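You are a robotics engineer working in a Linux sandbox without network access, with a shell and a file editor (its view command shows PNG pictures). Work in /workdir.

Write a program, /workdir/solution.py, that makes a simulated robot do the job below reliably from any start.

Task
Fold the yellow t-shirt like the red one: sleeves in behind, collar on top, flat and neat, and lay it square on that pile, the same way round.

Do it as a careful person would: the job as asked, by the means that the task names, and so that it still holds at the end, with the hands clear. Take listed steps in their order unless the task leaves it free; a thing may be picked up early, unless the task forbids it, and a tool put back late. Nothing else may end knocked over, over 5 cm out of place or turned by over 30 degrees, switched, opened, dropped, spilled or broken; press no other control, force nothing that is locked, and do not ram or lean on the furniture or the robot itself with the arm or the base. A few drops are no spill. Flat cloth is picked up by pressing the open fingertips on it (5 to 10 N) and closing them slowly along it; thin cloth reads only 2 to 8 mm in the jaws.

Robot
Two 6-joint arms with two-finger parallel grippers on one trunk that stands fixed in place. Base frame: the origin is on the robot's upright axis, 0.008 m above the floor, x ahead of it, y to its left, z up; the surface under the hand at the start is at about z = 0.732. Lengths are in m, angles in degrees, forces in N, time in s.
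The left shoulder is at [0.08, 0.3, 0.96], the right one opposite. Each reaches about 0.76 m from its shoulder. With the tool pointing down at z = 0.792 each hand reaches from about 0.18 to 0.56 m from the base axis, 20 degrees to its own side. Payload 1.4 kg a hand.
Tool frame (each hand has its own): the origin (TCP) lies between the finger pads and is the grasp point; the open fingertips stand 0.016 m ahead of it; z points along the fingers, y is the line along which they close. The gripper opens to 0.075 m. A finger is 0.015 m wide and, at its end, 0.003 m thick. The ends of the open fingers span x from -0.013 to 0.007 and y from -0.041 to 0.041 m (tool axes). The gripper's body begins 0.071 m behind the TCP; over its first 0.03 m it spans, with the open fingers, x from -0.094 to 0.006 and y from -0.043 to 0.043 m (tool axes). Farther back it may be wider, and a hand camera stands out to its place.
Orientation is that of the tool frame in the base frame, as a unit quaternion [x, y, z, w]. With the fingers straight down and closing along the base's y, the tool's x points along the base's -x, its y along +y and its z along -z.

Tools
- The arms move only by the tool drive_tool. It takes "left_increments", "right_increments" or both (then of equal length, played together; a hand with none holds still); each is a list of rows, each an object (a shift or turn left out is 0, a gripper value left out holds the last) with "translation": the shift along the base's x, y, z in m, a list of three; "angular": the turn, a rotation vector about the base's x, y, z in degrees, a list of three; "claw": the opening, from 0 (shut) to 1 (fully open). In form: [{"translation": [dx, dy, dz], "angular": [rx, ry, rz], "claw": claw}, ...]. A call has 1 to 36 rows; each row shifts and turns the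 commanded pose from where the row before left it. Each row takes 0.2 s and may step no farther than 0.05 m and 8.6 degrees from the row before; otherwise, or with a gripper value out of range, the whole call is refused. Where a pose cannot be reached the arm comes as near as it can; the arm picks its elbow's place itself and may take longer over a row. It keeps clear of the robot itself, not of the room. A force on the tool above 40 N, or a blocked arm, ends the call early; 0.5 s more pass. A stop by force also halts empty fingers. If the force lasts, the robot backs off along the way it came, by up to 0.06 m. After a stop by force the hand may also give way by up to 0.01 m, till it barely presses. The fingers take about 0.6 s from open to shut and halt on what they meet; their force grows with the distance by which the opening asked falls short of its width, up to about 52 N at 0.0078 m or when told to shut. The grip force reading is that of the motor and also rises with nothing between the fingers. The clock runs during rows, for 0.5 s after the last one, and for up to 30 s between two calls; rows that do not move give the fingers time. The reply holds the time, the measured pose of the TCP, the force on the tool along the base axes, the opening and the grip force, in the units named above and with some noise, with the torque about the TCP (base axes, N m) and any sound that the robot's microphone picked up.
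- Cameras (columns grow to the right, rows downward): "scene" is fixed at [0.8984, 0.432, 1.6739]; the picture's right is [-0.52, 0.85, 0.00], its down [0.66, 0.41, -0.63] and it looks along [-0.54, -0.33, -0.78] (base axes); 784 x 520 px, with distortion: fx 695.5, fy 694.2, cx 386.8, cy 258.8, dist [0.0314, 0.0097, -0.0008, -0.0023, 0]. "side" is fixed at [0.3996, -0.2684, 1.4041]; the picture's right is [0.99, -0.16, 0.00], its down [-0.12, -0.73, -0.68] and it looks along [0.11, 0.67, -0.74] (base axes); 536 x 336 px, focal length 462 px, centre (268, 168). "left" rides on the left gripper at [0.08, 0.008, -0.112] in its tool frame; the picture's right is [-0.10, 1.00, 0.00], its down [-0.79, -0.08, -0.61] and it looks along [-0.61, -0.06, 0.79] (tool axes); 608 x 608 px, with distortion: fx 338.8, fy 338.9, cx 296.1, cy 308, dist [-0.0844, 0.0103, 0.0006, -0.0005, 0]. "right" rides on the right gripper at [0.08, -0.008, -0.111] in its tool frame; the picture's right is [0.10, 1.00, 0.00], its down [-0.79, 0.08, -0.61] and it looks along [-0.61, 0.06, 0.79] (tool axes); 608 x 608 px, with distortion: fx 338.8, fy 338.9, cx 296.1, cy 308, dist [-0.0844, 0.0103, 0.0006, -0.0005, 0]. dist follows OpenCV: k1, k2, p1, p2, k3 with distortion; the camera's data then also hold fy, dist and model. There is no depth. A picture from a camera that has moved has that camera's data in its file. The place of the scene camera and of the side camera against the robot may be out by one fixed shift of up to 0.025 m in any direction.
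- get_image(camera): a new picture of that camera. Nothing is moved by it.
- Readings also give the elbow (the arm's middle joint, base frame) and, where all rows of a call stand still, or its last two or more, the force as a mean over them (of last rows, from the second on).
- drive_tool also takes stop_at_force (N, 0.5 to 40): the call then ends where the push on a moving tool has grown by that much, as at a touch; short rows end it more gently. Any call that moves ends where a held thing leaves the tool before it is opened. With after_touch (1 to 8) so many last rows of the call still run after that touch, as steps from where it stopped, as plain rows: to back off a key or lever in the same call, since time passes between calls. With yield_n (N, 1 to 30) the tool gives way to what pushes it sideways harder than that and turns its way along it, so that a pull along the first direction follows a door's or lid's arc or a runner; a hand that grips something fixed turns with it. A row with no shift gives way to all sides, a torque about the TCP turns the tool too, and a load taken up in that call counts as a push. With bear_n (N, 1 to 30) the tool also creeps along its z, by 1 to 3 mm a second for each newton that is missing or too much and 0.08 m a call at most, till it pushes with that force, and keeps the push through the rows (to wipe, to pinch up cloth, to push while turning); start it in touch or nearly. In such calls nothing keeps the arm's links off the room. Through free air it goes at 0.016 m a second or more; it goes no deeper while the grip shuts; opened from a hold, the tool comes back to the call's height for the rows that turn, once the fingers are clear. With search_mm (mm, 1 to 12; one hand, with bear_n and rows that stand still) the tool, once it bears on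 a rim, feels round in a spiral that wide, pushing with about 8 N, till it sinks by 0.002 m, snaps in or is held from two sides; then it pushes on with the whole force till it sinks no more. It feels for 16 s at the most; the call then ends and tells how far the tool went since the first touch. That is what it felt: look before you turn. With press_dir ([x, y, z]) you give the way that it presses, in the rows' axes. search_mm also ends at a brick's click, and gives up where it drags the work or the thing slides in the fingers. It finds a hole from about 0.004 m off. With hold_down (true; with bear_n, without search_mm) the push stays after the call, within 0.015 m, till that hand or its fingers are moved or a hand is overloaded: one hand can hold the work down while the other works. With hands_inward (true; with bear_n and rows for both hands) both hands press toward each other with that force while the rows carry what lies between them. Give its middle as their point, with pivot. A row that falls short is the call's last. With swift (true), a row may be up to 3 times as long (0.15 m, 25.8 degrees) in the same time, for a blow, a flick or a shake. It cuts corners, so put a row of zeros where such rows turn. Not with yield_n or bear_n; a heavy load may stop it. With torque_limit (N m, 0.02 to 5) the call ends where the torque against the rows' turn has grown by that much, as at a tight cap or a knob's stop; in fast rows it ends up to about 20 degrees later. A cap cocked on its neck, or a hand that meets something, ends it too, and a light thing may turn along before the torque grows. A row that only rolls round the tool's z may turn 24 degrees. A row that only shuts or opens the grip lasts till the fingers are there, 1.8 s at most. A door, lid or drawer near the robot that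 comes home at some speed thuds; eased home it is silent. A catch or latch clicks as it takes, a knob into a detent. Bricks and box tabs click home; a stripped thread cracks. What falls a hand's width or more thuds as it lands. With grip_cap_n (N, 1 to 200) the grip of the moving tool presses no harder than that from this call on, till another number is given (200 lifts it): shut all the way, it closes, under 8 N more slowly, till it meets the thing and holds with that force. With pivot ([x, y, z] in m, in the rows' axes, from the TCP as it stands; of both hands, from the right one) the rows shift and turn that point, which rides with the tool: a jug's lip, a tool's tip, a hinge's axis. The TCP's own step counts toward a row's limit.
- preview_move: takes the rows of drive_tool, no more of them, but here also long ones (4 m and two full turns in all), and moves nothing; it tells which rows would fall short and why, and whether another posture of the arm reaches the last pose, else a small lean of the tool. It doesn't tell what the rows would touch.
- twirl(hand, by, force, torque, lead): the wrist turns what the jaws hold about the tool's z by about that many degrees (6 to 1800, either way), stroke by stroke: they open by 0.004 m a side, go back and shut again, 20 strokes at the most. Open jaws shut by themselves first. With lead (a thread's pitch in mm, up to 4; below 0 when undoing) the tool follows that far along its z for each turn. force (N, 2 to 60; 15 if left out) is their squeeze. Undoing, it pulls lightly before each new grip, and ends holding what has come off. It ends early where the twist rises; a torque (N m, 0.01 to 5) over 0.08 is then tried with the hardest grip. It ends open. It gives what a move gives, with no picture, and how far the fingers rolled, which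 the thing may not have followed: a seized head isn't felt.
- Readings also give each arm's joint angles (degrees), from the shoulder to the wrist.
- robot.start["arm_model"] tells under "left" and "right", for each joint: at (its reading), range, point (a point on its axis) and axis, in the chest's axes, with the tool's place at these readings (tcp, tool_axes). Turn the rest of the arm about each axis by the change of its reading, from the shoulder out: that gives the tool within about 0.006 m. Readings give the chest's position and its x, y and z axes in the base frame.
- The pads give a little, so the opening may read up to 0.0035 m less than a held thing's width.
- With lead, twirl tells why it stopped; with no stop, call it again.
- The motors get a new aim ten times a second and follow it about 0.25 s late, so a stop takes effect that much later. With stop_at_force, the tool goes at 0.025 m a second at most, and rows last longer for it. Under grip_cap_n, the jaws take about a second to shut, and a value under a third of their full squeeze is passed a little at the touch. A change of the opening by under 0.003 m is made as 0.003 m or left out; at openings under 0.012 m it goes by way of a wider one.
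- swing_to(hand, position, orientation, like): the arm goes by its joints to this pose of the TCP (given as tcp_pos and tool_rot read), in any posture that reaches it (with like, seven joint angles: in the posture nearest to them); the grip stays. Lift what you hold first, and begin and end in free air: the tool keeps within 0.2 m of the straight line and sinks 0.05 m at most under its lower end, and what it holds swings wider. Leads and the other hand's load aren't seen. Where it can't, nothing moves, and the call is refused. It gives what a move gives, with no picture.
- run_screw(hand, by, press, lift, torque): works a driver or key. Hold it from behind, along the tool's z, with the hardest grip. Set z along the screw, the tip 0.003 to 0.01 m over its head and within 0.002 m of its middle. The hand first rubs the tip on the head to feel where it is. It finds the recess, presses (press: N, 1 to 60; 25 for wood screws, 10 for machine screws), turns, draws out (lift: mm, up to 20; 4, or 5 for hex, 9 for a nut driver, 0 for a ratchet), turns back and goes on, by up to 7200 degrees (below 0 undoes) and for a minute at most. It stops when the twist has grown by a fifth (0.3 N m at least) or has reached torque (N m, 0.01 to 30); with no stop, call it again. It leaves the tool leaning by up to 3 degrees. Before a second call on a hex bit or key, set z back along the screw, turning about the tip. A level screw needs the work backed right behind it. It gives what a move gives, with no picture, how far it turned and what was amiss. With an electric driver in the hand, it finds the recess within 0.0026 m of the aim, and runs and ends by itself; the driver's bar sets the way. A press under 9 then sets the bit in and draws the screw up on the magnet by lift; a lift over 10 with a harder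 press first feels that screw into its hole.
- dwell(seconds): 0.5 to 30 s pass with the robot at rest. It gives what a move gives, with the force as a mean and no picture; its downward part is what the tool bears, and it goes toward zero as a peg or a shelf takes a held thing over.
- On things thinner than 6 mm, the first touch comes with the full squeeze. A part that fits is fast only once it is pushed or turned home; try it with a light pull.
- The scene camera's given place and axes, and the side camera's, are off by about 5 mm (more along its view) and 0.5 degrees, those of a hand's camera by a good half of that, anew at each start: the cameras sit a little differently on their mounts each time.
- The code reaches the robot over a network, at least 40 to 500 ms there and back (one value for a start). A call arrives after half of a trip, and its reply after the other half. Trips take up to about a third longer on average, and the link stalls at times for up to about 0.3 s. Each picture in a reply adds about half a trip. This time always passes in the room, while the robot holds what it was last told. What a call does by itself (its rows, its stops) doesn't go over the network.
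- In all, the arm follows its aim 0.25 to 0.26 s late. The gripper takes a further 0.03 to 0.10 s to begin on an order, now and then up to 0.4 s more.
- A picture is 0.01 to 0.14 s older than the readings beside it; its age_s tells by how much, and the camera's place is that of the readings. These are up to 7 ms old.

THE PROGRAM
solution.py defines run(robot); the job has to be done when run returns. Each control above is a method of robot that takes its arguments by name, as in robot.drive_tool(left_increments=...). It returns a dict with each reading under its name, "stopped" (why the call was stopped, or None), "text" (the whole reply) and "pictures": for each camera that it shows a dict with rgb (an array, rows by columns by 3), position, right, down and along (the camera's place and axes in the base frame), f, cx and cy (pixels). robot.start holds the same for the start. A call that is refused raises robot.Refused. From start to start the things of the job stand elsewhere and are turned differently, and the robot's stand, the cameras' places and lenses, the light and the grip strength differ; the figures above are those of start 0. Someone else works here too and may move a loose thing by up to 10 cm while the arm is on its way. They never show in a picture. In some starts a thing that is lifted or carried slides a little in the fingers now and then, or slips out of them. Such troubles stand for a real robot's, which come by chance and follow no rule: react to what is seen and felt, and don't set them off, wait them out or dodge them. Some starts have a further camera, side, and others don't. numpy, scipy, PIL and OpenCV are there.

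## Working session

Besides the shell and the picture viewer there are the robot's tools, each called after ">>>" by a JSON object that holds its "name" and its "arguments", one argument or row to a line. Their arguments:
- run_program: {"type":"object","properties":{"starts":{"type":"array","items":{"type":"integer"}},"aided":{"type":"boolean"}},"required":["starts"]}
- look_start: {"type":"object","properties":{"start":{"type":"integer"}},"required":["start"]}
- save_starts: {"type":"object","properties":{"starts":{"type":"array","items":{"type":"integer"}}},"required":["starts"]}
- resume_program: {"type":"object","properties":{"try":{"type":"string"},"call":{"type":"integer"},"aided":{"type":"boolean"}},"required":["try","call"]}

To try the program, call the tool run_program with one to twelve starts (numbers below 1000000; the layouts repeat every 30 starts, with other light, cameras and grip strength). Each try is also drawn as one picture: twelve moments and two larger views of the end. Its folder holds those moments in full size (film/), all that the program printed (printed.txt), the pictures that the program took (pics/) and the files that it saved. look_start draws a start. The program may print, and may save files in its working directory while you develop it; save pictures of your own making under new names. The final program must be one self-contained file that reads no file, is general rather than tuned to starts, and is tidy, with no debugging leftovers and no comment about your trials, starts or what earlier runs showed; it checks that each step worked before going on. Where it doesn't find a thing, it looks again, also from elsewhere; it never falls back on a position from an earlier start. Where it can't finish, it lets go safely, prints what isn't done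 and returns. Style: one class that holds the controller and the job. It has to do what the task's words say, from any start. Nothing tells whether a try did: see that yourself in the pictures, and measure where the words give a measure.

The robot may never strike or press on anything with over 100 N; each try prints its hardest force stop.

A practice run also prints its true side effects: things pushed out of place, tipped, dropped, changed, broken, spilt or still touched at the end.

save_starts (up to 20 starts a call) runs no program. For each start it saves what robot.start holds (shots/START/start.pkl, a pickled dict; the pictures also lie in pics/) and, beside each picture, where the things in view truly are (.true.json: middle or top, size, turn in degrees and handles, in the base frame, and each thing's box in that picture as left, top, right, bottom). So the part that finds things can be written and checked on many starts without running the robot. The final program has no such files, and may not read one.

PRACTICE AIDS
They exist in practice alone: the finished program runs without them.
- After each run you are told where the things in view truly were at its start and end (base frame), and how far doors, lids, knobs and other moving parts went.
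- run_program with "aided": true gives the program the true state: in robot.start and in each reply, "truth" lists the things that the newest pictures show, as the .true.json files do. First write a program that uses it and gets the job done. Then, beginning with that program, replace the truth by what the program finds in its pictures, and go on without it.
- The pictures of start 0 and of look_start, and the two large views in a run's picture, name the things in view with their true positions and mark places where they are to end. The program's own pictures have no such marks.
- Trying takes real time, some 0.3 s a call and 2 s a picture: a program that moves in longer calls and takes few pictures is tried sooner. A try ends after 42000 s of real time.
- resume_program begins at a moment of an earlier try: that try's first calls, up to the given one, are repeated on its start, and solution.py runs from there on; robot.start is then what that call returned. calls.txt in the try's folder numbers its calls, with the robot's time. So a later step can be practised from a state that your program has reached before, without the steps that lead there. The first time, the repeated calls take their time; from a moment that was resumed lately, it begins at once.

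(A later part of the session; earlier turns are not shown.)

```bash
cd /workdir && cat src/b_2hands.py; sed -n '/def move/,$p' src/a_head.py
```

```text
    # -------------------------------------------------------------- handling cloth

    def reach(self, hand, tip, axes, width, press=0.0, rows=1):
        """A waypoint whose tool leans as little as it takes for the arm to get there."""
        outward = bearing(tip - self.arms[hand].point[0])
        leant = (turn(np.radians(lean * heading(outward - 90) + roll * heading(outward))) @ axes
                 for lean, roll in LEANS)
        return pose(tip, next((it for it in leant if self.comfortable(hand, tip, it)), axes), width, press, rows)

    def holding(self, hand, thickness=0.0005):
        return self.reading[hand + "_grip_width"] > thickness

    def plan_grip(self, hand, edge, inward, bite, end, spin=0, pitches=range(-20, 46, 5), facing=None):
        """The best way to pinch an edge and take it to end, the hand turning by spin; or None."""
        inner = edge + bite * heading(inward)
        width = bite + 0.016
        facing = bearing(edge - self.arms[hand].point[0]) / 2 if facing is None else facing
        yaw = facing + min(wrap(inward + 90 - facing), wrap(inward - 90 - facing), key=abs)
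        best = None
        for pitch in sorted(pitches, key=abs):
            if best and abs(pitch) >= best.cost:
                break
            if not all(self.comfortable(hand, at, attitude(yaw, pitch))
                       for at in (inner, inner - width / 2 * heading(inward), inner + 0.04 * UP)):
                continue
            leans = sorted((abs(pitch) + 1.5 * abs(p - pitch) + 1.2 * abs(r), p, r)
                           for p in pitches for r in range(-30, 31, 10))
            lean = next((it for it in leans if self.comfortable(hand, end, attitude(yaw + spin, *it[1:]))), None)
            if lean is None:
                break
            if not best or lean[0] < best.cost:
                best = Record(hand=hand, inner=inner, inward=heading(inward), width=width, cost=lean[0],
                              first=np.array([yaw, pitch, 0.0]), last=np.array([yaw + spin, *lean[1:]]))
        return best

    def pinch(self, grips, press):
        """One finger stands on the cloth while the other sweeps its edge up against it; True if all hands hold."""
        wide, shut = {}, {}
        for grip in grips:
            axes = attitude(*grip.first)
            shut[grip.hand] = grip.inner + 0.009 * abs(axes[2, 0]) * UP
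            wide[grip.hand] = pose(shut[grip.hand] - grip.width / 2 * grip.inward, axes, grip.width)
        for hand in SIDE.keys() - wide.keys():
            self.step_aside(hand)
        high, near = ({hand: self.reach(hand, at.tip + z * UP, at.axes, at.width, rows=3) for hand, at in wide.items()}
                      for z in (0.07, 0.032))
        if (self.travel(high) and self.move({hand: [at] for hand, at in near.items()})
                and all(self.unmoved(hand, "yellow", self.cloth, at + 0.003 * UP, 0.06) for hand, at in shut.items())):
            paths = {}
            for hand, at in wide.items():
                off = (near[hand].tip - self.true_pose(hand).tip) * [1, 1, 0]
                low = shut[hand] + off
                paths[hand] = [pose(at.tip + off + 0.008 * UP, at.axes, at.width, rows=2),
                               pose(at.tip + off, at.axes, at.width, press, rows=3),
                               pose(low, at.axes, 0, press, rows=6), pose(low, at.axes, 0, rows=3),
                               pose(low + 0.018 * UP, at.axes, 0, rows=2)]
            held = self.move(paths) and all(map(self.holding, wide))
            self.note("PINCH", *["%.1f" % (1000 * self.reading[hand + "_grip_width"]) for hand in wide])
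            self.seen("shut", *wide)
            if held:
                return True
            self.move({hand: [pose(shut[hand] + 0.006 * UP, at.axes, self.arms[hand].width),
                              pose(at.tip + 0.006 * UP, at.axes, at.width, rows=3)] for hand, at in wide.items()},
                      patience=4)
        self.move({hand: [at] for hand, at in high.items()}, patience=4)
        return False

    def arc(self, grip, start, end, height):
        """Eight waypoints that turn a pinched edge over."""
        path = []
        for angle in np.linspace(0, np.pi, 9)[1:]:
            share = (1 - np.cos(angle)) / 2
            axes = attitude(*grip.first + min(1, 1.3 * share) * (grip.last - grip.first))
            tip = start + share * (end - start)
            tip[2] += (self.table + height - tip[2]) * np.sin(angle)
            path.append(self.reach(grip.hand, tip, axes, 0))
        return path

    def let_go(self, hands, ahead):
        """Opens while moving on, so that the trailing finger strokes the pinched edge flat."""
        self.move({hand: [self.reach(hand, self.arms[hand].goal.tip + far * ahead + high * UP,
                                     self.arms[hand].goal.axes, 0.024, rows=2)
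                          for far, high in ((0.01, 0), (0.035, 0.004), (0.035, 0.06))] for hand in hands}, patience=6)

    def slide(self, hand, places, axes, spin=0):
        """Slides the shirt with the open fingertips pressed on it, through places, the hand turning by spin."""
        low = (0.009 * abs(axes[2, 0]) + 0.002) * UP
        way = [self.reach(hand, place + low, turn(np.radians(angle) * UP) @ axes, 0.06, 4, rows=3)
               for place, angle in zip(places, np.linspace(0, spin, len(places)))]
        self.step_aside(OTHER[hand])
        if (self.travel({hand: self.reach(hand, places[0] + 0.07 * UP, axes, 0.06)})
                and self.unmoved(hand, "yellow", self.cloth, places[0] + 0.004 * UP, 0.1)):
            self.move({hand: [pose(way[0].tip + 0.01 * UP, way[0].axes, 0.06, rows=3)] + way})
            at = self.arms[hand].goal
            self.move({hand: [self.reach(hand, at.tip + 0.07 * UP, at.axes, 0.06, rows=4)]}, patience=4)
        self.track(self.outline())

    def jaw(self, lower, axes, width, press=0.0, rows=3):
        """A waypoint of the right hand, lying on its side, by the place of its lower fingertip."""
        return self.reach("right", lower + width / 2 * axes[:, 1] * np.sign(axes[2, 1]), axes, width, press, rows)

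    def pat(self, packet, goal, press):
        """Pats the shirt on the pile with the right hand's fingertips, stroking it toward the frame goal."""
        by_shoulder = np.linalg.norm(local(packet, self.arms["right"].point[0])) < 0.27
        axes, path = attitude(packet.yaw, -22 if by_shoulder else 0), []
        strokes = [(spot(packet, *at, PILE_TOP), spot(goal, *at) - spot(packet, *at))
                   for at in product((0.054, -0.008, -0.07), (0.045, -0.045))]
        # Pushed cloth buckles, so the strokes that pull go first.
        for start, way in sorted(strokes, key=lambda stroke: (packet.origin - stroke[0]) @ stroke[1]):
            end = start + way * min(2, LONGEST_STROKE / (np.linalg.norm(way) + 1e-9))
            path += [self.reach("right", at + z * UP, axes, 0.05, push, rows) for at, z, push, rows in (
                (start, 0.062, 0, 2), (start, 0.007, press, 4), (end, 0.007, press, 2), (end, 0.007, press, 2),
                (end, 0.062, 0, 3))]
        if self.travel({"right": path[0]}):
            self.move({"right": path[1:]}, patience=8)

    def withdraw(self):
        """Sets down whatever is still held, and takes both hands clear."""
        for hand, arm in self.arms.items():
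            with suppress(self.robot.Refused):
                at = arm.goal
                if not arm.width and self.holding(hand):
                    low = np.r_[at.tip[:2], min(at.tip[2], self.table + 0.07)]
                    path = [self.reach(hand, low, at.axes, width, rows=3) for width in (0, 0.04)]
                    self.move({hand: path}, patience=8)
                high = np.r_[at.tip[:2], max(at.tip[2], self.table + 0.14)]
                self.move({hand: [self.reach(hand, high, at.axes, max(arm.width, 0.04))]}, patience=4)
        for hand in SIDE:
            with suppress(self.robot.Refused):
                self.step_aside(hand)

    def move(self, paths, step=0.035, patience=0):
        """Plays a list of waypoints for each hand named; False at a stop or after more short rows than patience."""
        goals = {hand: [self.arms[hand].goal] for hand in paths}
        for ends in zip(*paths.values()):
            starts = [part[-1] for part in goals.values()]
            spins = [turn_between(a.axes, b.axes) for a, b in zip(starts, ends)]
            count = int(np.ceil(max(max(np.linalg.norm(b.tip - a.tip) / step, np.degrees(np.linalg.norm(s)) / 7.5,
                                        b.rows) for a, b, s in zip(starts, ends, spins))))
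            for part, a, b, spin in zip(goals.values(), starts, ends, spins):
                part += [pose(a.tip + t * (b.tip - a.tip), turn(t * spin) @ a.axes, a.width + t * (b.width - a.width),
                              a.press + t * (b.press - a.press)) for t in np.linspace(0, 1, count + 1)[1:]]
        first, total = 1, max(map(len, goals.values()))
        while first < total:
            self.reading = self.robot.drive_tool(**{
                hand + "_increments": [self.row_to(hand, goal) for goal in part[first:first + 36]]
                for hand, part in goals.items()})
            stopped = self.reading["stopped"]
            if not stopped and "out of reach" not in self.reading["text"]:
                first += 36
                continue
            row = re.search(r"row (\d+)", self.reading["text"])
            first = min(total, first + (max(1, int(row[1])) if row else 36))
            for hand, part in goals.items():
                self.arms[hand].width, self.arms[hand].adrift = part[first - 1].width, True
                self.resync(hand, 0.0 if stopped else part[first - 1].way)
            if stopped or not patience:
                return False
            patience -= 1
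        return True

    def travel(self, goals):
        """Takes hands to poses through free air, their joints turning evenly."""
        paths = {}
        for hand, goal in goals.items():
            arm = self.arms[hand]
            paths[hand] = []
            for q in np.linspace(arm.q, self.inverse(hand, goal.tip, goal.axes)[0], 5)[1:-1]:
                tip, axes = self.forward(hand, q)[:2]
                tip = tip + arm.fit[9:12]
                tip[2] = max(tip[2], min(arm.goal.tip[2], goal.tip[2]))
                paths[hand].append(pose(tip, axes, goal.width))
            paths[hand].append(goal)
        arrived = self.move(paths, step=0.045)
        for hand in goals:
            if arrived and self.arms[hand].adrift:
                self.anchor(hand)
        return arrived

    def rest(self):
        self.reading = self.robot.dwell(seconds=0.5)

    def step_aside(self, hand):
        return self.travel({hand: pose([0.27, 0.35 * SIDE[hand], 1.01], attitude(-45 * SIDE[hand], 18), OPEN)})

    def touch_table(self, hand, place):
        """Feels for the bare table at a place; lists the touch, if there was one, for adjust."""
        arm = self.arms[hand]
        above = pose(place + 0.1 * UP, attitude(bearing(place - arm.point[0])), 0)
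        self.travel({hand: above})
        self.move({hand: [pose(place + 0.02 * UP, above.axes, 0)]})
        self.reading = self.robot.drive_tool(
            **{hand + "_increments": [{"translation": [0, 0, -0.003]}] * 20}, stop_at_force=7)
        self.resync(hand)
        terms = self.twist_terms(hand, self.joints(hand), arm.goal.tip)[2]
        touched = self.reading["stopped"] and abs(arm.goal.tip[2] - self.table) < 0.012
        felt = [(hand, arm.goal.tip[2] - terms @ arm.fit[:12], terms)] if touched else []
        self.move({hand: [above]})
        return felt

    # --------------------------------------------------------------------- cameras

    @staticmethod
    def balanced(rgb):
        """A picture without any cold colour cast, which is judged by the table's blue."""
        sample = cv2.resize(rgb, None, fx=0.25, fy=0.25, interpolation=cv2.INTER_AREA)
        hue, saturation, value = cv2.split(cv2.cvtColor(sample, cv2.COLOR_RGB2HSV))
        bluish = (hue >= 80) & (hue <= 130) & (saturation > 25) & (value > 70)
        if bluish.mean() < 0.05:
            return rgb
        blue = np.median(sample[bluish & (saturation >= 0.7 * np.percentile(saturation[bluish], 80))], 0)
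        gain = np.clip(TABLE_BLUE * blue[1] / np.maximum(blue, 1), [1, 1, 0.7], [1.5, 1, 1])
        return np.clip(rgb * gain, 0, 255).astype(np.uint8)

    def picture(self, hand):
        """A picture of a hand's camera, with what is needed to correct its pose."""
        shot = self.robot.get_image(camera=hand)["pictures"][hand]
        place = np.array(shot["position"], float)
        axes = Rotation.from_matrix(np.array([shot["right"], shot["down"], shot["along"]]).T).as_matrix()
        terms = np.c_[self.twist_terms(hand, self.joints(hand), place), np.kron(np.eye(2), axes)]
        rgb = self.balanced(np.asarray(shot["rgb"]))
        return Record(hand=hand, shot=shot, rgb=rgb, place=place, axes=axes, terms=terms)

    def camera_pose(self, view):
        twist = view.terms @ self.arms[view.hand].fit
        return view.place + twist[:3], turn(twist[3:]) @ view.axes

    def project(self, view, points):
        place, axes = self.camera_pose(view)
        seen = ((points - place) @ axes).astype(np.float32)
        depth = np.maximum(seen[..., 2], 1e-3)
        x, y = np.clip(seen[..., 0] / depth, -1.6, 1.6), np.clip(seen[..., 1] / depth, -1.6, 1.6)
        shot = view.shot
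        k1, k2, p1, p2, k3 = map(float, shot.get("dist", np.zeros(5)))
        r2 = x * x + y * y
        gain = 1 + r2 * (k1 + r2 * (k2 + r2 * k3))
        return ((x * gain + 2 * p1 * x * y + p2 * (r2 + 2 * x * x)) * shot["f"] + shot["cx"],
                (y * gain + p1 * (r2 + 2 * y * y) + 2 * p2 * x * y) * shot.get("fy", shot["f"]) + shot["cy"])

    def from_above(self, view, image, height):
        """An image of a view laid onto the map, as if all that it shows lay at that height."""
        columns, rows = self.project(view, np.stack([MAP_X, MAP_Y, np.full_like(MAP_X, height)], -1))
        return cv2.remap(image, columns.astype(np.float32), rows.astype(np.float32), cv2.INTER_LINEAR)

    @staticmethod
    def colours(view):
        """Masks of the yellow shirt, the red shirt and the table top."""
        hue, saturation, value = cv2.split(cv2.cvtColor(cv2.GaussianBlur(view.rgb, (0, 0), 0.8), cv2.COLOR_RGB2HSV))
        return Record(yellow=(hue >= 15) & (hue <= 38) & (saturation > 70) & (value > 60),
                      red=((hue <= 8) | (hue >= 168)) & (saturation > 95) & (value > 55),
                      table=(hue >= 90) & (hue <= 120) & (saturation > 50) & (value > 70))

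    # ----------------------------------------------------------------- calibration

    def table_grain(self, view):
        """The table's mottle in a view, from above, and where it is seen."""
        bare = cv2.erode(self.colours(view).table.astype(np.float32), np.ones((7, 7)))
        grey = np.log(cv2.GaussianBlur(view.rgb.astype(np.float32).sum(2), (0, 0), 0.8) + 10)
        grey, bare = cv2.split(self.from_above(view, cv2.merge([grey, bare]), self.table))
        near = map_distance(view.place) < 2.3 * (view.place[2] - self.table)
        bare = cv2.erode(((bare > 0.99) & near).astype(np.float32), np.ones((5, 5)))
        fine, coarse = (cv2.GaussianBlur(grey * bare, (0, 0), s) / (cv2.GaussianBlur(bare, (0, 0), s) + 1e-6)
                        for s in (1, 4))
        return np.clip(fine - coarse, -0.03, 0.03) * bare, cv2.blur(bare, (37, 37))

    @staticmethod
    def match_grain(first, second, search):
        """Rows of (row, column) in one map and (row, column) of the same mottle in the other."""
        half, found = 18, []
        padded = cv2.copyMakeBorder(second[0], *[search] * 4, cv2.BORDER_CONSTANT)
        shared = ((first[1] > 0.8) & (second[1] > 0.6))[half:-half:half, half:-half:half]
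        for i, j in np.argwhere(shared) * half:
            size = 2 * half + 1
            score = cv2.matchTemplate(padded[i:i + size + 2 * search, j:j + size + 2 * search],
                                      first[0][i:i + size, j:j + size], cv2.TM_CCORR_NORMED)
            a, b = np.unravel_index(score.argmax(), score.shape)
            if score[a, b] > 0.55 and 0 < min(a, b) and max(a, b) < 2 * search:
                da, db = ((s[2] - s[0]) / (4 * s[1] - 2 * s[0] - 2 * s[2] + 1e-9)
                          for s in (score[a - 1:a + 2, b], score[a, b - 1:b + 2]))
                found.append((i + half, j + half, i + half + a + da - search, j + half + b + db - search))
        found = np.array(found).reshape(-1, 4)
        if len(found) < 7:
            return found[:0]
        warp, agree = cv2.findHomography(found[:, :2], found[:, 2:], cv2.RANSAC, 1.0)
        if warp is None or agree.sum() < 7:
            return found[:0]
        found = found[agree[:, 0] > 0]
        return found[np.linspace(0, len(found) - 1, min(len(found), 24)).astype(int)]

    def match_views(self, views, search):
        """Pairs of sight lines, in their cameras' axes, that meet on the table."""
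        grains = [self.table_grain(view) for view in views]
        indices, rays = [np.zeros((0, 2), int)], [np.zeros((0, 2, 3))]
        for i in range(len(views)):
            for j in range(i):
                found = self.match_grain(grains[i], grains[j], search)
                pair = []
                for k, cells in ((i, found[:, :2]), (j, found[:, 2:])):
                    place, axes = self.camera_pose(views[k])
                    pair.append((self.places(cells) - place) @ axes)
                indices.append(np.tile([i, j], (len(found), 1)))
                rays.append(np.stack(pair, 1))
        return np.vstack(indices), np.vstack(rays)

    def places(self, cells):
        """Places on the table of map cells given as rows of (row, column)."""
        return np.c_[[MAP_X[0, 0], MAP_Y[0, 0]] - cells * CELL, np.full(len(cells), self.table)]

    def adjust(self, views, matches, touches=()):
        """Fits both arms' errors and the table's height to matched sight lines and touches; returns the misfit."""
        indices, rays = matches
        spread = np.r_[FIT_SPREAD, FIT_SPREAD, 0.03]
        prior = np.r_[np.zeros(36), self.table]
        ahead = {}
        for hand, arm in self.arms.items():
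            tip = arm.point[0] + [0.32, 0, -0.1]
            ahead[hand] = self.twist_terms(hand, self.inverse(hand, tip, attitude(0))[0], tip)[:3]

        def misfit(values):
            self.arms["left"].fit, self.arms["right"].fit, self.table = values[:18], values[18:36], values[36]
            places, axes = (np.array(part)[indices] for part in zip(*map(self.camera_pose, views)))
            sight = np.einsum("nkij,nkj->nki", axes, rays)
            height = places[..., 2:] - self.table
            hits = places[..., :2] - sight[..., :2] * height / sight[..., 2:]
            felt = [(z + terms @ self.arms[hand].fit[:12] - self.table) / 0.0001 for hand, z, terms in touches]
            tips_off = np.ravel([ahead[hand] @ arm.fit[:12] for hand, arm in self.arms.items()])
            return np.r_[((hits[:, 0] - hits[:, 1]) / height.sum(1)).ravel() / 0.002,
                         felt, 8 * tips_off / 0.003, 8 * (values - prior) / spread]

        values = np.r_[self.arms["left"].fit, self.arms["right"].fit, self.table]
        for _ in range(8):
            rest = misfit(values)
            slope = np.array([(misfit(values + 1e-6 * unit) - rest) / 1e-6 for unit in np.eye(37)]).T
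            weight = np.where(np.arange(len(rest)) < 2 * len(rays), 1 / np.sqrt(1 + rest ** 2), 1)
            values = values - np.linalg.solve(slope.T @ (slope * weight[:, None]), slope.T @ (weight * rest))
        return np.median(np.abs(misfit(values)[:2 * len(rays)])) if len(rays) else np.inf

    def look(self, x=0.28, y=0.21, z=1.06, yaw=-25, pitch=18, roll=0):
        """Pictures from both hands: the left one at this pose, the right one at its mirror image."""
        goals = {hand: pose([x, s * y, z], attitude(s * yaw, pitch, s * roll), OPEN) for hand, s in SIDE.items()}
        if not self.travel(goals):
            for hand, goal in goals.items():
                self.travel({hand: goal})
        self.rest()
        return [self.picture(hand) for hand in SIDE]

    def calibrate(self):
        """Finds how far the arms' readings are off, from the table's mottle in several views."""
        views = []
        for where in ((0.30, 0.30, 0.99, -65, 5, 0), (0.36, 0.17, 0.93, -20, 0, 10), (0.42, 0.13, 0.98, -10, 20, 0),
                      (0.42, 0.28, 0.92, 0, 15, -20), (0.30, 0.30, 0.98, 60, 0, 0), (0.30, 0.17, 0.98, 35, 10, -15),
                      (0.25, 0.20, 1.02, -15, 8, 0), ()):
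            views += self.look(*where)
        for search in (28, 6):
            matches = self.match_views(views, search)
            self.adjust(views, matches)
        bare = np.max([self.table_grain(view)[1] for view in views], 0) > 0.95
        bare = self.places(np.argwhere(cv2.erode(bare.astype(np.uint8), np.ones((5, 5)))))
        touches = []
        for hand, arm in self.arms.items():
            away = np.linalg.norm((bare - arm.point[0])[:, :2], axis=1)
            cost = np.abs(away - 0.38) + 0.1 * np.abs(bare[:, 1] - 0.2 * SIDE[hand]) + (bare[:, 0] < 0.29)
            touches += self.touch_table(hand, bare[cost.argmin()])
            self.step_aside(hand)
        misfit = self.adjust(views, matches, touches)
        for hand, arm in self.arms.items():
            arm.goal = self.true_pose(hand)
        self.note("cal", misfit, self.table, [t[1] for t in touches])
        if misfit > 3 or not touches:
            raise RuntimeError("the hands' places over the table can't be worked out")
        return views
```

```bash
cd /workdir && sed -n '1,/folding in half/p' src/b_3job.py; cat src/b_1vision.py
```

```text
    # ------------------------------------------------------------ folding the sides

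    def turn_in(self, side, edge, home, bite, spare, ahead, height, drop, press):
        """Turns the edge at (u, v), whose place in the open shirt is home, onto the back; v counts outward."""
        line = self.pile.size[1] / 2 - FOLD_INSET
        u, v = np.clip(home, edge - 0.04, edge + 0.04) - [0, bite]
        end = spot(self.shirt, u + ahead, side * (2 * line - v + spare), drop)
        start, inward = spot(self.shirt, edge[0], side * edge[1]), -side * self.shirt.axes[1]
        grips = [self.plan_grip(hand, start, bearing(inward), bite, end + 0.02 * inward) for hand in SIDE]
        grip = min(filter(None, grips), key=lambda it: it.cost - 6 * SIDE[it.hand] * side, default=None)
        self.note("plan", grip and (grip.hand, grip.first.round(), grip.last.round()), edge, home)
        if grip is None:
            return False
        known = self.outline()
        if self.pinch([grip], press):
            path = self.arc(grip, self.arms[grip.hand].goal.tip, end, height * (v - line))
            self.move({grip.hand: path}, step=0.03, patience=6)
            self.let_go([grip.hand], inward)
        self.track(known[:, side * known[1] < line - 0.03])
        return True

    def fold_side(self, side, sleeve=True):
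        """Turns one side in, first by the hem's corner and then by the cuff, till nothing of it stands out."""
        hem_tries = cuff_tries = 0
        while True:
            u, v = points = self.outline() * [[1], [side]]
            out = u[v > self.pile.size[1] / 2 + 0.032]
            if not len(out):
                self.top("sleeve")
                self.note("SIDE", [int(1000 * np.max(v[np.abs(u - at) < 0.02], initial=0)) for at in np.linspace(0.02, self.cut.length - 0.04, 5)])
                return
            if out.min() < 0.05 or out.max() < self.cut.length / 2:
                corner = points[:, np.argmax(v - (u if out.min() < 0.05 else 0))]
                reached = hem_tries < 4 and any(self.turn_in(
                    side, corner + [up, 0], (up, self.cut.half), bite=0.025 + 0.004 * hem_tries, spare=0.01,
                    ahead=-0.006, height=0.9, drop=0.012, press=2.5 + 0.5 * hem_tries)
                    for up in (0.022, 0.035, 0.05, 0.07, 0.1))
                hem_tries += 1
            elif not sleeve:
                return
            else:
                corner = points[:, np.argmax(v + 0.3 * u)]
                reached = cuff_tries < 4 and any(self.turn_in(
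                    side, corner + along, self.cut.cuff[1] + along, bite=0.022 + 0.004 * cuff_tries, spare=0.022,
                    ahead=-0.008, height=0.7, drop=0.02, press=2.5 + 0.5 * cuff_tries)
                    for along in np.outer((0, 0.4, 0.8), self.cut.cuff[0] - self.cut.cuff[1]))
                cuff_tries += 1
            if not reached:
                raise RuntimeError("a side of the shirt can't be turned in")

    def stretch(self, shirt):
        """How far from their shoulders the hands have to go to turn the sleeves in, with the shirt in a frame."""
        u, v = self.cut.cuff[1]
        return max(np.linalg.norm(local(shirt, self.arms[hand].point[0]) - [u, side * out])
                   for hand, side in SIDE.items() for out in (0, v))

    def draw_near(self):
        """Slides the shirt by its hem to where it is easiest to reach on the free table; it swivels on its chest."""
        outline, yaw, lever = self.outline(), self.shirt.yaw, 0.7 * self.cut.length
        chest = spot(self.shirt, lever, 0)
        free = (clearance(self.table_top) > 0.04) & (clearance(1 - self.pile.mask) > 0.06)

        def drawn(pull, spin):
            return frame(chest - (lever + pull) * heading(yaw + spin), yaw + spin)

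        def cost(by):
            shirt = drawn(*by)
            blocked = 1 - self.on_map(free, shirt.origin + outline.T @ shirt.axes[:2]).mean()
            way = np.linalg.norm(shirt.origin - self.shirt.origin)
            return max(self.stretch(shirt), FULL_STRETCH - 0.1) + 0.1 * way + 5 * blocked

        pull, spin = min(product(np.arange(0, 0.2, 0.01), range(-39, 40, 3)), key=cost)
        places = [spot(drawn(share * pull, share * spin), 0.03, 0, 0.003) for share in np.linspace(0, 1, 7)]
        self.note("NEAR", drawn(pull, spin).origin[:2].round(3), round(yaw + spin))
        self.slide("left" if spin < 0 else "right", places, attitude(yaw), spin)
        self.note("GOT", self.shirt.origin[:2].round(3), round(self.shirt.yaw), round(self.stretch(self.shirt), 3))
        self.top("after")

    def fold_sides(self):
        """Turns both sides in. Where a sleeve is out of reach, the hem is narrowed and the shirt drawn near first."""
        for _ in range(3):
            if self.stretch(self.shirt) < FULL_STRETCH:
                break
            for side in (-1, 1):
                self.fold_side(side, sleeve=False)
            self.draw_near()
        # The left sleeve goes under the right one, which holds it in while that side hangs down over the pile.
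        for side in (1, -1):
            self.fold_side(side)

    # -------------------------------------------------------------- folding in half
    # -------------------------------------------------------------- finding things

    @staticmethod
    def largest(mask, convex=False):
        """A mask's largest patch, with its holes or all its hollows filled."""
        mask = cv2.morphologyEx(mask.astype(np.uint8), cv2.MORPH_OPEN, np.ones((3, 3)))
        outlines = sorted(cv2.findContours(mask, cv2.RETR_EXTERNAL, cv2.CHAIN_APPROX_NONE)[0], key=cv2.contourArea)
        mask[:] = 0
        for outline in outlines[-1:]:
            cv2.fillPoly(mask, [cv2.convexHull(outline) if convex else outline], 1)
        return mask

    def map_table(self, views, within=True):
        """Adds the bare table that the views show to the area in which things are looked for."""
        seen = sum(self.from_above(view, self.colours(view).table.astype(np.float32), self.table) for view in views)
        self.bare_table |= self.largest((seen > min(1.5, len(views) / 2)) & within)
        self.table_top = self.largest(self.bare_table, convex=True)
        # In the trunk's shade the table reaches a little farther than it is seen.
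        self.table_top |= cv2.dilate(self.table_top, np.ones((21, 21))) & (MAP_X < 0.22)

    def patch(self, views, colour, height):
        """Map mask of the largest patch of a colour that lies so high above the table."""
        votes = 0
        for view in views:
            masks = self.colours(view)
            vote = getattr(masks, colour).astype(np.float32) - masks.table
            slant = map_distance(view.place) / (view.place[2] - self.table)
            votes = votes + self.from_above(view, vote, self.table + height) / (1 + slant ** 2) ** 2
        return self.largest(votes * self.table_top > 0.02)

    def unmoved(self, hand, colour, mask, place, radius, allowed=0.05):
        """Whether a new picture shows a patch of colour, round a place, where its mask has it."""
        view = self.picture(hand)
        masks = self.colours(view)
        seen = self.from_above(view, getattr(masks, colour).astype(np.float32) - masks.table, place[2])
        seen *= self.table_top * (map_distance(place) < radius)
        margin = cv2.getStructuringElement(cv2.MORPH_ELLIPSE, (11, 11))
        wrong = np.where(seen > 0, seen * (1 - cv2.dilate(mask, margin)), -seen * cv2.erode(mask, margin))
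        self.note("WRONG", int(1000 * wrong.sum() / (np.abs(seen).sum() + 1)))
        return wrong.sum() <= allowed * np.abs(seen).sum()

    def rim(self, mask):
        return self.places(np.argwhere(mask > cv2.erode(mask, np.ones((3, 3)))))

    @staticmethod
    def on_map(image, points):
        """An image's values at places of the map."""
        cells = ([MAP_X[0, 0], MAP_Y[0, 0]] - points[:, :2]) / CELL
        return map_coordinates(image.astype(np.float32), cells.T, order=1, mode="nearest")

    def measure_shirt(self, mask):
        """The open shirt's frame, from the middle of its hem, and its measures."""
        points = self.places(np.argwhere(mask))
        centre = points.mean(0)

        def symmetry(yaw):
            across = heading(yaw + 90)
            return self.on_map(mask, points[::7] - 2 * np.outer((points[::7] - centre) @ across, across)).mean()

        yaw = max(np.arange(-90, 90, 3), key=symmetry)
        yaw = max(yaw + np.arange(-2, 2.1, 0.25), key=symmetry)
        u, v = local(frame(centre, yaw), points)
        if u[np.abs(v).argmax()] < 0:
            yaw, u, v = wrap(yaw + 180), -u, -v
        hem = np.percentile(u, 0.2)
        u, v = u - hem, np.abs(v)
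        half = np.percentile(v[u < 0.3 * u.max()], 99.5)
        cuff = np.array([[u[i], v[i]] for i in (np.argmax(v - u - (v < half + 0.02)), np.argmax(v + 0.3 * u))])
        return frame(centre + hem * heading(yaw), yaw), Record(length=u.max(), half=half, cuff=cuff,
                                                               symmetry=symmetry(yaw))

    def follow(self, shirt, known, mask):
        """The frame in which a known part of the outline, (u, v), best fits a mask."""
        edge = mask > cv2.erode(mask, np.ones((3, 3)))
        away = np.minimum(clearance(~edge), 0.012)
        found = []
        for yaw in shirt.yaw + np.arange(-40, 41, 2):
            cells = np.round(-known.T @ frame(shirt.origin, yaw).axes[:2, :2] / CELL).astype(int)
            corner = cells.min(0)
            stencil = np.zeros(cells.max(0) - corner + 1, np.float32)
            np.add.at(stencil, tuple((cells - corner).T), 1 / len(cells))
            least, _, at, _ = cv2.minMaxLoc(cv2.matchTemplate(away, stencil, cv2.TM_CCORR))
            found.append((least, *self.places(np.array([at[::-1] - corner]))[0, :2], yaw))
        start = np.array(min(found)[1:])

        def misfit(values):
            guess = frame([*values[:2], self.table], values[2])
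            return self.on_map(away, guess.origin + known.T @ guess.axes[:2]).mean()

        best = minimize(misfit, start, method="Nelder-Mead",
                        options={"initial_simplex": start + np.eye(4, 3) * [CELL, CELL, 1], "maxiter": 50})
        return frame([*best.x[:2], self.table], best.x[2])

    @staticmethod
    def box(points, yaw):
        """The tightest rectangle round points, turned within 45 degrees of yaw: its middle frame, with size."""
        centre, _, angle = cv2.minAreaRect(points[:, :2].astype(np.float32))
        middle = frame([*centre, points[0, 2]], yaw + (angle - yaw + 45) % 90 - 45)
        middle.size = np.ptp(local(middle, points), axis=1)
        return middle

    def measure_pile(self, views):
        """The top shirt's middle frame, with its size and mask, or None where it isn't seen."""
        mask = self.largest(self.patch(views, "red", PILE_RIM), convex=True)
        if mask.sum() * CELL ** 2 < 0.008:
            return None
        points = self.places(np.argwhere(mask))
        red = np.max([self.on_map(self.from_above(view, self.colours(view).red.astype(np.float32),
                                                  self.table + PILE_RIM), points) for view in views], 0)
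        # The print lies away from the collar, and the shoulders leave the corners beside it empty.
        to_collar = np.average(points, 0, red) + self.box(points, 0).origin - 2 * points.mean(0)
        pile = self.box(points, bearing(to_collar))
        length, width = pile.size
        pile.mask, pile.whole = mask, len(points) * CELL ** 2 > 0.87 * length * width and length > width > 0.8 * length
        return pile

    def look_down(self, point, first_swing=0):
        """A picture from the right hand, taken from as straight above a point as the arm allows."""
        outward = bearing(point - self.arms["right"].point[0])
        swings = sorted(range(-90, 91, 30), key=lambda swing: abs(swing - first_swing))
        for tilt, far, swing in product((0, 7, 14, 21, 30, 40), (0.37, 0.33), swings):
            lean = turn(np.radians(tilt) * heading(outward - 90))
            axes = lean @ attitude(outward + swing, -14)
            tip = point + far * lean @ UP - axes @ CAMERA
            if self.comfortable("right", tip, axes):
                self.travel({"right": pose(tip, axes, OPEN)})
                break
        self.rest()
        views = [self.picture("right")]
        self.map_table(views, map_distance(point) < 0.2)
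        return views

    def find_pile(self):
        """Takes a close look at the pile, and looks round for it if it isn't where it was last seen."""
        for swing in (0, 60, -60, 0):
            self.pile = self.pile or self.measure_pile(self.look(0.3, 0.32, 1.04, 20 + swing / 2, 12))
            if self.pile:
                self.pile = self.measure_pile(self.look_down(spot(self.pile, 0, 0, PILE_RIM), swing))
            if self.pile and self.pile.whole:
                return
            self.note("PILE again", self.pile and self.pile.size)
        raise RuntimeError("the pile can't be made out")

    def survey(self):
        """Maps the yellow cloth; if hardly any is seen, from other places too."""
        views = []
        for where in ((), (0.36, 0.2, 1.04, -10, 22), (0.3, 0.32, 1.04, 20, 12)):
            views += self.look(*where)
            self.cloth = self.patch(views, "yellow", 0.004)
            if self.cloth.sum() * CELL ** 2 > 0.015:
                return
        raise RuntimeError("the yellow shirt isn't to be seen")

    def find_shirt(self):
        """Measures the open shirt, from other places too if its outline comes out lopsided."""
        self.survey()
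        for x in (0.24, 0.36, None):
            self.shirt, self.cut = self.measure_shirt(self.cloth)
            self.note("SHIRT", round(self.cut.symmetry, 3), round(self.cut.length, 3))
            if self.cut.symmetry > 0.93:
                return
            if x:
                views = self.look(x, 0.3, 1.04, -45, 18) + self.look(x, 0.15, 1.04, 0, 18)
                self.cloth = self.patch(views, "yellow", 0.004)
        raise RuntimeError("the yellow shirt doesn't lie spread out")

    def track(self, known):
        """Finds the shirt's frame anew by a part of its outline, (u, v), that hasn't changed shape."""
        self.survey()
        self.shirt = self.follow(self.shirt, known, self.cloth)
        self.note("follow", self.shirt.origin, self.shirt.yaw)

    def outline(self):
        return local(self.shirt, self.rim(self.cloth))

    def measure_packet(self, point, yaw):
        """The middle frame, with size, of the folded shirt near a point at the height of its outline."""
        for swing in (0, 60, -60):
            self.cloth = self.patch(self.look_down(point, swing), "yellow", point[2] - self.table)
            if self.cloth.sum() * CELL ** 2 < 0.01:
                self.survey()
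            packet = self.box(self.rim(self.cloth), yaw)
            if np.linalg.norm(local(packet, point)) < 0.035:
                break
            point = np.r_[packet.origin[:2], point[2]]
        return packet
```

```bash
cd /workdir && cat runs/069_start1436/printed.txt | cut -c1-220 | tail -40; ls runs/069_start1436 runs/069_start1436/pics | head -100; cat src/dev.py; cat final.py; cat ed.py
```

```text
Not done: the shirt doesn't lie neatly folded on the pile (a side of the shirt can't be turned in).
runs/069_start1436:
calls.txt
film
film.png
log.txt
pics
printed.txt
solution.py

runs/069_start1436/pics:
000_left.json
000_left.png
000_right.json
000_right.png
000_scene.json
000_scene.png
000_side.json
000_side.png
003_left.json
003_left.png
004_right.json
004_right.png
008_left.json
008_left.png
009_right.json
009_right.png
012_left.json
012_left.png
013_right.json
013_right.png
017_left.json
017_left.png
018_right.json
018_right.png
022_left.json
022_left.png
023_right.json
023_right.png
026_left.json
026_left.png
027_right.json
027_right.png
031_left.json
031_left.png
032_right.json
032_right.png
035_left.json
035_left.png
036_right.json
036_right.png
054_right.json
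054_right.png
058_left.json
058_left.png
059_right.json
059_right.png
064_left.json
064_left.png
071_left.json
071_left.png
072_right.json
072_right.png
077_left.json
077_left.png
082_left.json
082_left.png
083_right.json
083_right.png
088_left.json
088_left.png
093_left.json
093_left.png
094_right.json
094_right.png
099_left.json
099_left.png
104_left.json
104_left.png
105_right.json
105_right.png


import os, re, time, pickle, builtins
class Dev(ShirtFolder):
    def __init__(s,robot):
        s.t0=time.time(); s.truth={}; s.n=int(re.findall(r'start(\d+)',os.getcwd())[0]); s.k=0
        s.upd(robot.start); np.set_printoptions(suppress=True,precision=4,linewidth=200)
        super().__init__(robot)
    def upd(s,r):
        for t in r.get('truth') or []: s.truth[t['name']]=t
    def note(s,*a):
        with open('log.txt','a') as f: builtins.print(*a,file=f)
    def move(s,paths,*a,**k):
        ok=super().move(paths,*a,**k); r=s.reading
        import sys
        s.note('%s t=%.1f real=%.0f'%(sys._getframe(1).f_code.co_name,r['t'],time.time()-s.t0),('DRIFT' if any(s.arms[h].adrift for h in paths) else '') if ok else 'FAIL '+str(r['stopped'])+str([v for k,v in r.items() if 'out of reach' in k]))
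        for h in paths:
            p=s.true_pose(h);g=paths[h][-1]
            s.note('   ',h[0],(p.tip-s.table*UP).round(4),'err',((p.tip-g.tip)*1000).round(1),np.degrees(turn_between(g.axes,p.axes)).round(1),'F',r[h+'_force'],'w',r[h+'_grip_width'],r[h+'_finger_force'],'q',np.degrees(s.joints(h)).round().astype(int))
        return ok
    def picture(s,h):
        real=s.robot
        class Tap:
            def get_image(_,**k):
                r=real.get_image(**k); s.upd(r); return r
        s.robot=Tap()
        try: return super().picture(h)
        finally: s.robot=real
    def patch(s,views,colour,h):
        if colour=='yellow': s.views=views
        return super().patch(views,colour,h)
    def snap(s,tag,*cams,top=0.005):
        s.k+=1
        for c in cams:
            if c.startswith('top'):
                v=s.picture(c[3:]); X,Y=np.meshgrid(np.arange(0.8,0.1,-.001),np.arange(0.5,-0.7,-.001),indexing='ij')
                a,b=s.project(v,np.stack([X,Y,X*0+s.table+top],-1)); im=cv2.remap(v.rgb,a.astype('f'),b.astype('f'),cv2.INTER_CUBIC)
            elif c in SIDE: im=s.picture(c).rgb
            else:
                try: r=s.robot.get_image(camera=c)
                except s.robot.Refused: continue
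                s.upd(r); im=r['pictures'][c]['rgb']
            cv2.imwrite(f'{tag}_{c}.jpg',im[...,::-1])
        y=s.truth.get('yellow t-shirt')
        if y: s.note('SNAP',tag,y['own_corners'],y['neck'],'top %.3f'%(y['top_z']-s.table),y['lies_open'])
    def true_shirt(s):
        y=s.truth['yellow t-shirt']; c=np.array(y['own_corners']); o=(c[0]+c[1])/2; ang=bearing(np.array(y['neck'])-o); o[2]=s.table
        return (lambda u,v,z=0:o+u*heading(ang)+v*heading(ang+90)+z*UP),ang
    def corner(s,i):
        c=np.array(s.truth['yellow t-shirt']['own_corners'][i]); c[2]=s.table; return c
    def seen(s,tag,*cams):
        if tag in s.show: s.snap('%02d%s'%(s.k,tag),*cams)
    show=()
    def top(s,tag,F=None,z=0.008,views=None,half=(0.24,0.2)):
        s.k+=1
        if F is None: F=frame(s.places(np.argwhere(s.cloth)).mean(0),s.shirt.yaw)
        U,V=np.meshgrid(np.arange(half[0],-half[0],-.001),np.arange(half[1],-half[1],-.001),indexing='ij');P=F.origin+U[...,None]*F.axes[0]+V[...,None]*F.axes[1];P[...,2]=s.table+z
        o=[cv2.remap(v.rgb,*[a.astype('f') for a in s.project(v,P)],cv2.INTER_CUBIC) for v in views or s.views]
        if tag in('end','packet'): [cv2.rectangle(i,(60,60),(240,260),(255,0,255),1) for i in o]
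        cv2.imwrite('T%02d%s.jpg'%(s.k,tag),max(o,key=lambda i:(i[30:-30,70:-70].max(2)>70).sum())[...,::-1])
        y=s.truth.get('yellow t-shirt')
        if y: s.note('TOP',tag,'top %.3f'%(y['top_z']-s.table),y['lies_open'],local(s.shirt,np.array(y['own_corners']+[y['neck']])).T.round(3).tolist())
    def save(s,tag):
        keep={k:v for k,v in s.__dict__.items() if k not in('robot','o','show','t0','reading')}
        pickle.dump(keep,open('state_%.1f.pkl'%s.reading['t'],'wb')); s.note('SAVED',tag,s.reading['t'])
    def load(s):
        import glob
        F=sorted(glob.glob('/workdir/runs/*_start%d/state_%.1f.pkl'%(s.n,s.reading['t']))+glob.glob('/workdir/runs/*_start%d_*/state_%.1f.pkl'%(s.n,s.reading['t'])))
        if F: s.__dict__.update(pickle.load(open(F[-1],'rb')))
        return bool(F)
    def measure_packet(s,point,yaw):
        k=super().measure_packet(point,yaw)
        if point[2]-s.table>0.04:
            r=None
            P=frame([*r['centre'][:2],s.table],r['yaw']+90) if r else s.pile
            s.top('end',P,0.056,half=(0.16,0.15)); u,v=local(P,s.rim(s.cloth)); mm=lambda a:(1000*np.array(a)).round().astype(int)
            s.note('END',mm(local(P,k.origin)),'%.0f'%(k.yaw-P.yaw),mm(k.size),mm([u.min(),u.max(),v.min(),v.max()])); s.gap(); s.save('end')
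        elif s.truth: s.note('NECK',(1000*local(k,np.array(s.truth['yellow t-shirt']['neck']))).astype(int))
        return k
    def gap(s):
        y=s.truth.get('yellow t-shirt')
        if y: c=np.array(y['own_corners']); s.note('GAP',int(1000*np.linalg.norm(c[0]-c[1])),int(1000*np.linalg.norm(c[2]-c[3])))
    def scoop(s,*a):
        r=super().scoop(*a); s.gap(); return r
    def fold_in_half(s):
        s.save('strip'); s.place=super().fold_in_half(); s.save('half'); return s.place
def run(robot):
    c=Dev(robot); c.show=SHOW
    globals().update({**BASE,**V.get(c.n,{}),**V.get(int(re.findall(r'runs/(\d+)',os.getcwd())[0]),{})})
    if c.load(): resumed(c)
    else: c.do_job()
import glob,re,ast
s=''.join(open(f).read() for f in ['src/a_head.py']+sorted(glob.glob('src/b_*.py')))
s=re.sub(r'(?m)^\s*self\.(note|seen|top)\(.*\n','',s)
s=re.sub(r'([^\n])\n(    # -----)',r'\1\n\n\2',s).rstrip()+'\n'
open('solution.py','w').write(s)
t=ast.parse(s)
loads={n.id for n in ast.walk(t) if isinstance(n,ast.Name) and isinstance(n.ctx,ast.Load)}
attrs={n.attr for n in ast.walk(t) if isinstance(n,ast.Attribute) and isinstance(n.ctx,ast.Load)}
for n in t.body:
    names=[a.asname or a.name for a in n.names] if isinstance(n,(ast.Import,ast.ImportFrom)) else [x.id for x in ast.walk(n) if isinstance(x,ast.Name) and isinstance(x.ctx,ast.Store)] if isinstance(n,ast.Assign) else [getattr(n,'name','run')]
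    for x in names:
        if x not in loads and x!='run': print('unused global',x)
for f in ast.walk(t):
    if isinstance(f,ast.FunctionDef):
        if f.name not in loads|attrs|{'run','__init__'}: print('unused function',f.name)
        st={x.id for x in ast.walk(f) if isinstance(x,ast.Name) and isinstance(x.ctx,ast.Store)}|{a.arg for a in f.args.args}
        ld={x.id for x in ast.walk(f) if isinstance(x,ast.Name) and isinstance(x.ctx,ast.Load)}
        if st-ld-{'_'}: print('unused local',f.name,st-ld-{'_'})
    if isinstance(f,ast.Call) and getattr(f.func,'id','')=='Record':
        for k in f.keywords:
            if k.arg not in attrs: print('unused field',k.arg)
defs={f.name for f in ast.walk(t) if isinstance(f,ast.FunctionDef)}|{n.attr for n in ast.walk(t) if isinstance(n,ast.Attribute) and isinstance(n.ctx,ast.Store)}
print('undefined',{n.attr for n in ast.walk(t) if isinstance(n,ast.Attribute) and getattr(n.value,'id','')=='self'}-defs)
for i,l in enumerate(s.split('\n'),1):
    if len(l)>120 or l!=l.rstrip(): print(i,len(l),l)
print(s.count('\n'),'lines')
def edit(f,*pairs):
    s=open(f).read()
    for a,b in zip(pairs[::2],pairs[1::2]):
        assert s.count(a)==1,(s.count(a),a)
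        s=s.replace(a,b)
    open(f,'w').write(s)
def method(f,name,new):
    import re
    s=open(f).read(); a=s.index('    def '+name+'('); m=re.search(r'\n(    def |    @|    # ---)',s[a+5:]); b=a+5+m.start()+1 if m else len(s)
    open(f,'w').write(s[:a]+(new.strip('\n')+'\n\n' if new else '')+s[b:])
```

```bash
cd /workdir && cat runs/069_start1346/printed.txt | cut -c1-220 | tail -20; ls runs/069_start1346
```

```text
T01sleeve.jpg
T02sleeve.jpg
T03packet.jpg
T04end.jpg
T05end.jpg
T06end.jpg
calls.txt
film
film.png
log.txt
pics
printed.txt
solution.py
state_152.9.pkl
state_189.4.pkl
state_229.0.pkl
state_257.5.pkl
state_306.6.pkl
```

```bash
cd /workdir && grep -v '^    ' runs/069_start1436/log.txt | tail -60 | cut -c1-200; python3 -c "
import cv2,numpy as np
d='runs/069_start1436/pics/'
f=['058_left','064_left','071_left','072_right','077_left','088_left']
im=[cv2.resize(cv2.imread(d+x+'.png'),(500,500)) for x in f]
cv2.imwrite('pics/m.png',np.vstack([np.hstack(im[:3]),np.hstack(im[3:])]))
d='runs/069_start1346/'
cv2.imwrite('pics/m2.png',np.hstack([cv2.imread(d+x+'.jpg') for x in ('T03packet','T04end','T05end','T06end')]))
"
```

```text
travel t=3.0 real=2 
travel t=6.7 real=5 
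travel t=9.6 real=8 
travel t=12.5 real=11 
travel t=17.0 real=15 
travel t=19.9 real=18 
travel t=23.6 real=21 
travel t=26.4 real=25 
travel t=34.6 real=43 
touch_table t=35.8 real=44 
touch_table t=40.3 real=46 
travel t=42.7 real=48 
travel t=45.0 real=49 
touch_table t=46.3 real=50 
touch_table t=50.6 real=52 
travel t=52.8 real=54 
cal 0.7122622211801165 0.7411816683217476 [np.float64(0.74200355032782), np.float64(0.7411279436914768)]
travel t=57.3 real=57 
travel t=62.5 real=60 
SHIRT 0.993 0.397
plan ('left', array([ 5., -5.,  0.]), array([ 5., -5.,  0.])) [0.0228 0.1546] (0.022, np.float64(0.1522774363852187))
travel t=65.4 real=64 
travel t=67.9 real=65 
pinch t=69.1 real=66 
WRONG 0
pinch t=73.1 real=98 
PINCH 0.0
pinch t=74.5 real=107 
pinch t=75.7 real=113 
travel t=78.0 real=115 
follow [0.1999 0.0881 0.7412] 4.083267989846382
plan ('left', array([ 4., -5.,  0.]), array([ 4., -5.,  0.])) [0.023  0.1523] (0.022, np.float64(0.1522774363852187))
travel t=81.0 real=118 
travel t=83.4 real=120 
pinch t=84.7 real=121 
WRONG 95
pinch t=86.1 real=122 
travel t=88.3 real=124 
follow [0.1999 0.0881 0.7412] 4.083346353117301
plan ('left', array([ 4., -5.,  0.]), array([ 4., -5.,  0.])) [0.0231 0.1543] (0.022, np.float64(0.1522774363852187))
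travel t=91.4 real=127 
travel t=93.8 real=129 
pinch t=95.0 real=129 
WRONG 107
pinch t=96.4 real=131 
travel t=98.7 real=133 
follow [0.1999 0.0881 0.7412] 4.083363387133733
plan ('left', array([ 4., -5.,  0.]), array([ 4., -5.,  0.])) [0.023  0.1523] (0.022, np.float64(0.1522774363852187))
travel t=101.9 real=136 
travel t=104.4 real=138 
pinch t=105.6 real=139 
WRONG 51
pinch t=107.0 real=140 
travel t=109.2 real=142 
follow [0.1999 0.0881 0.7412] 4.0833987810502625
withdraw t=111.6 real=145 
withdraw t=112.5 real=145 
travel t=114.0 real=146 
travel t=115.4 real=147 
```

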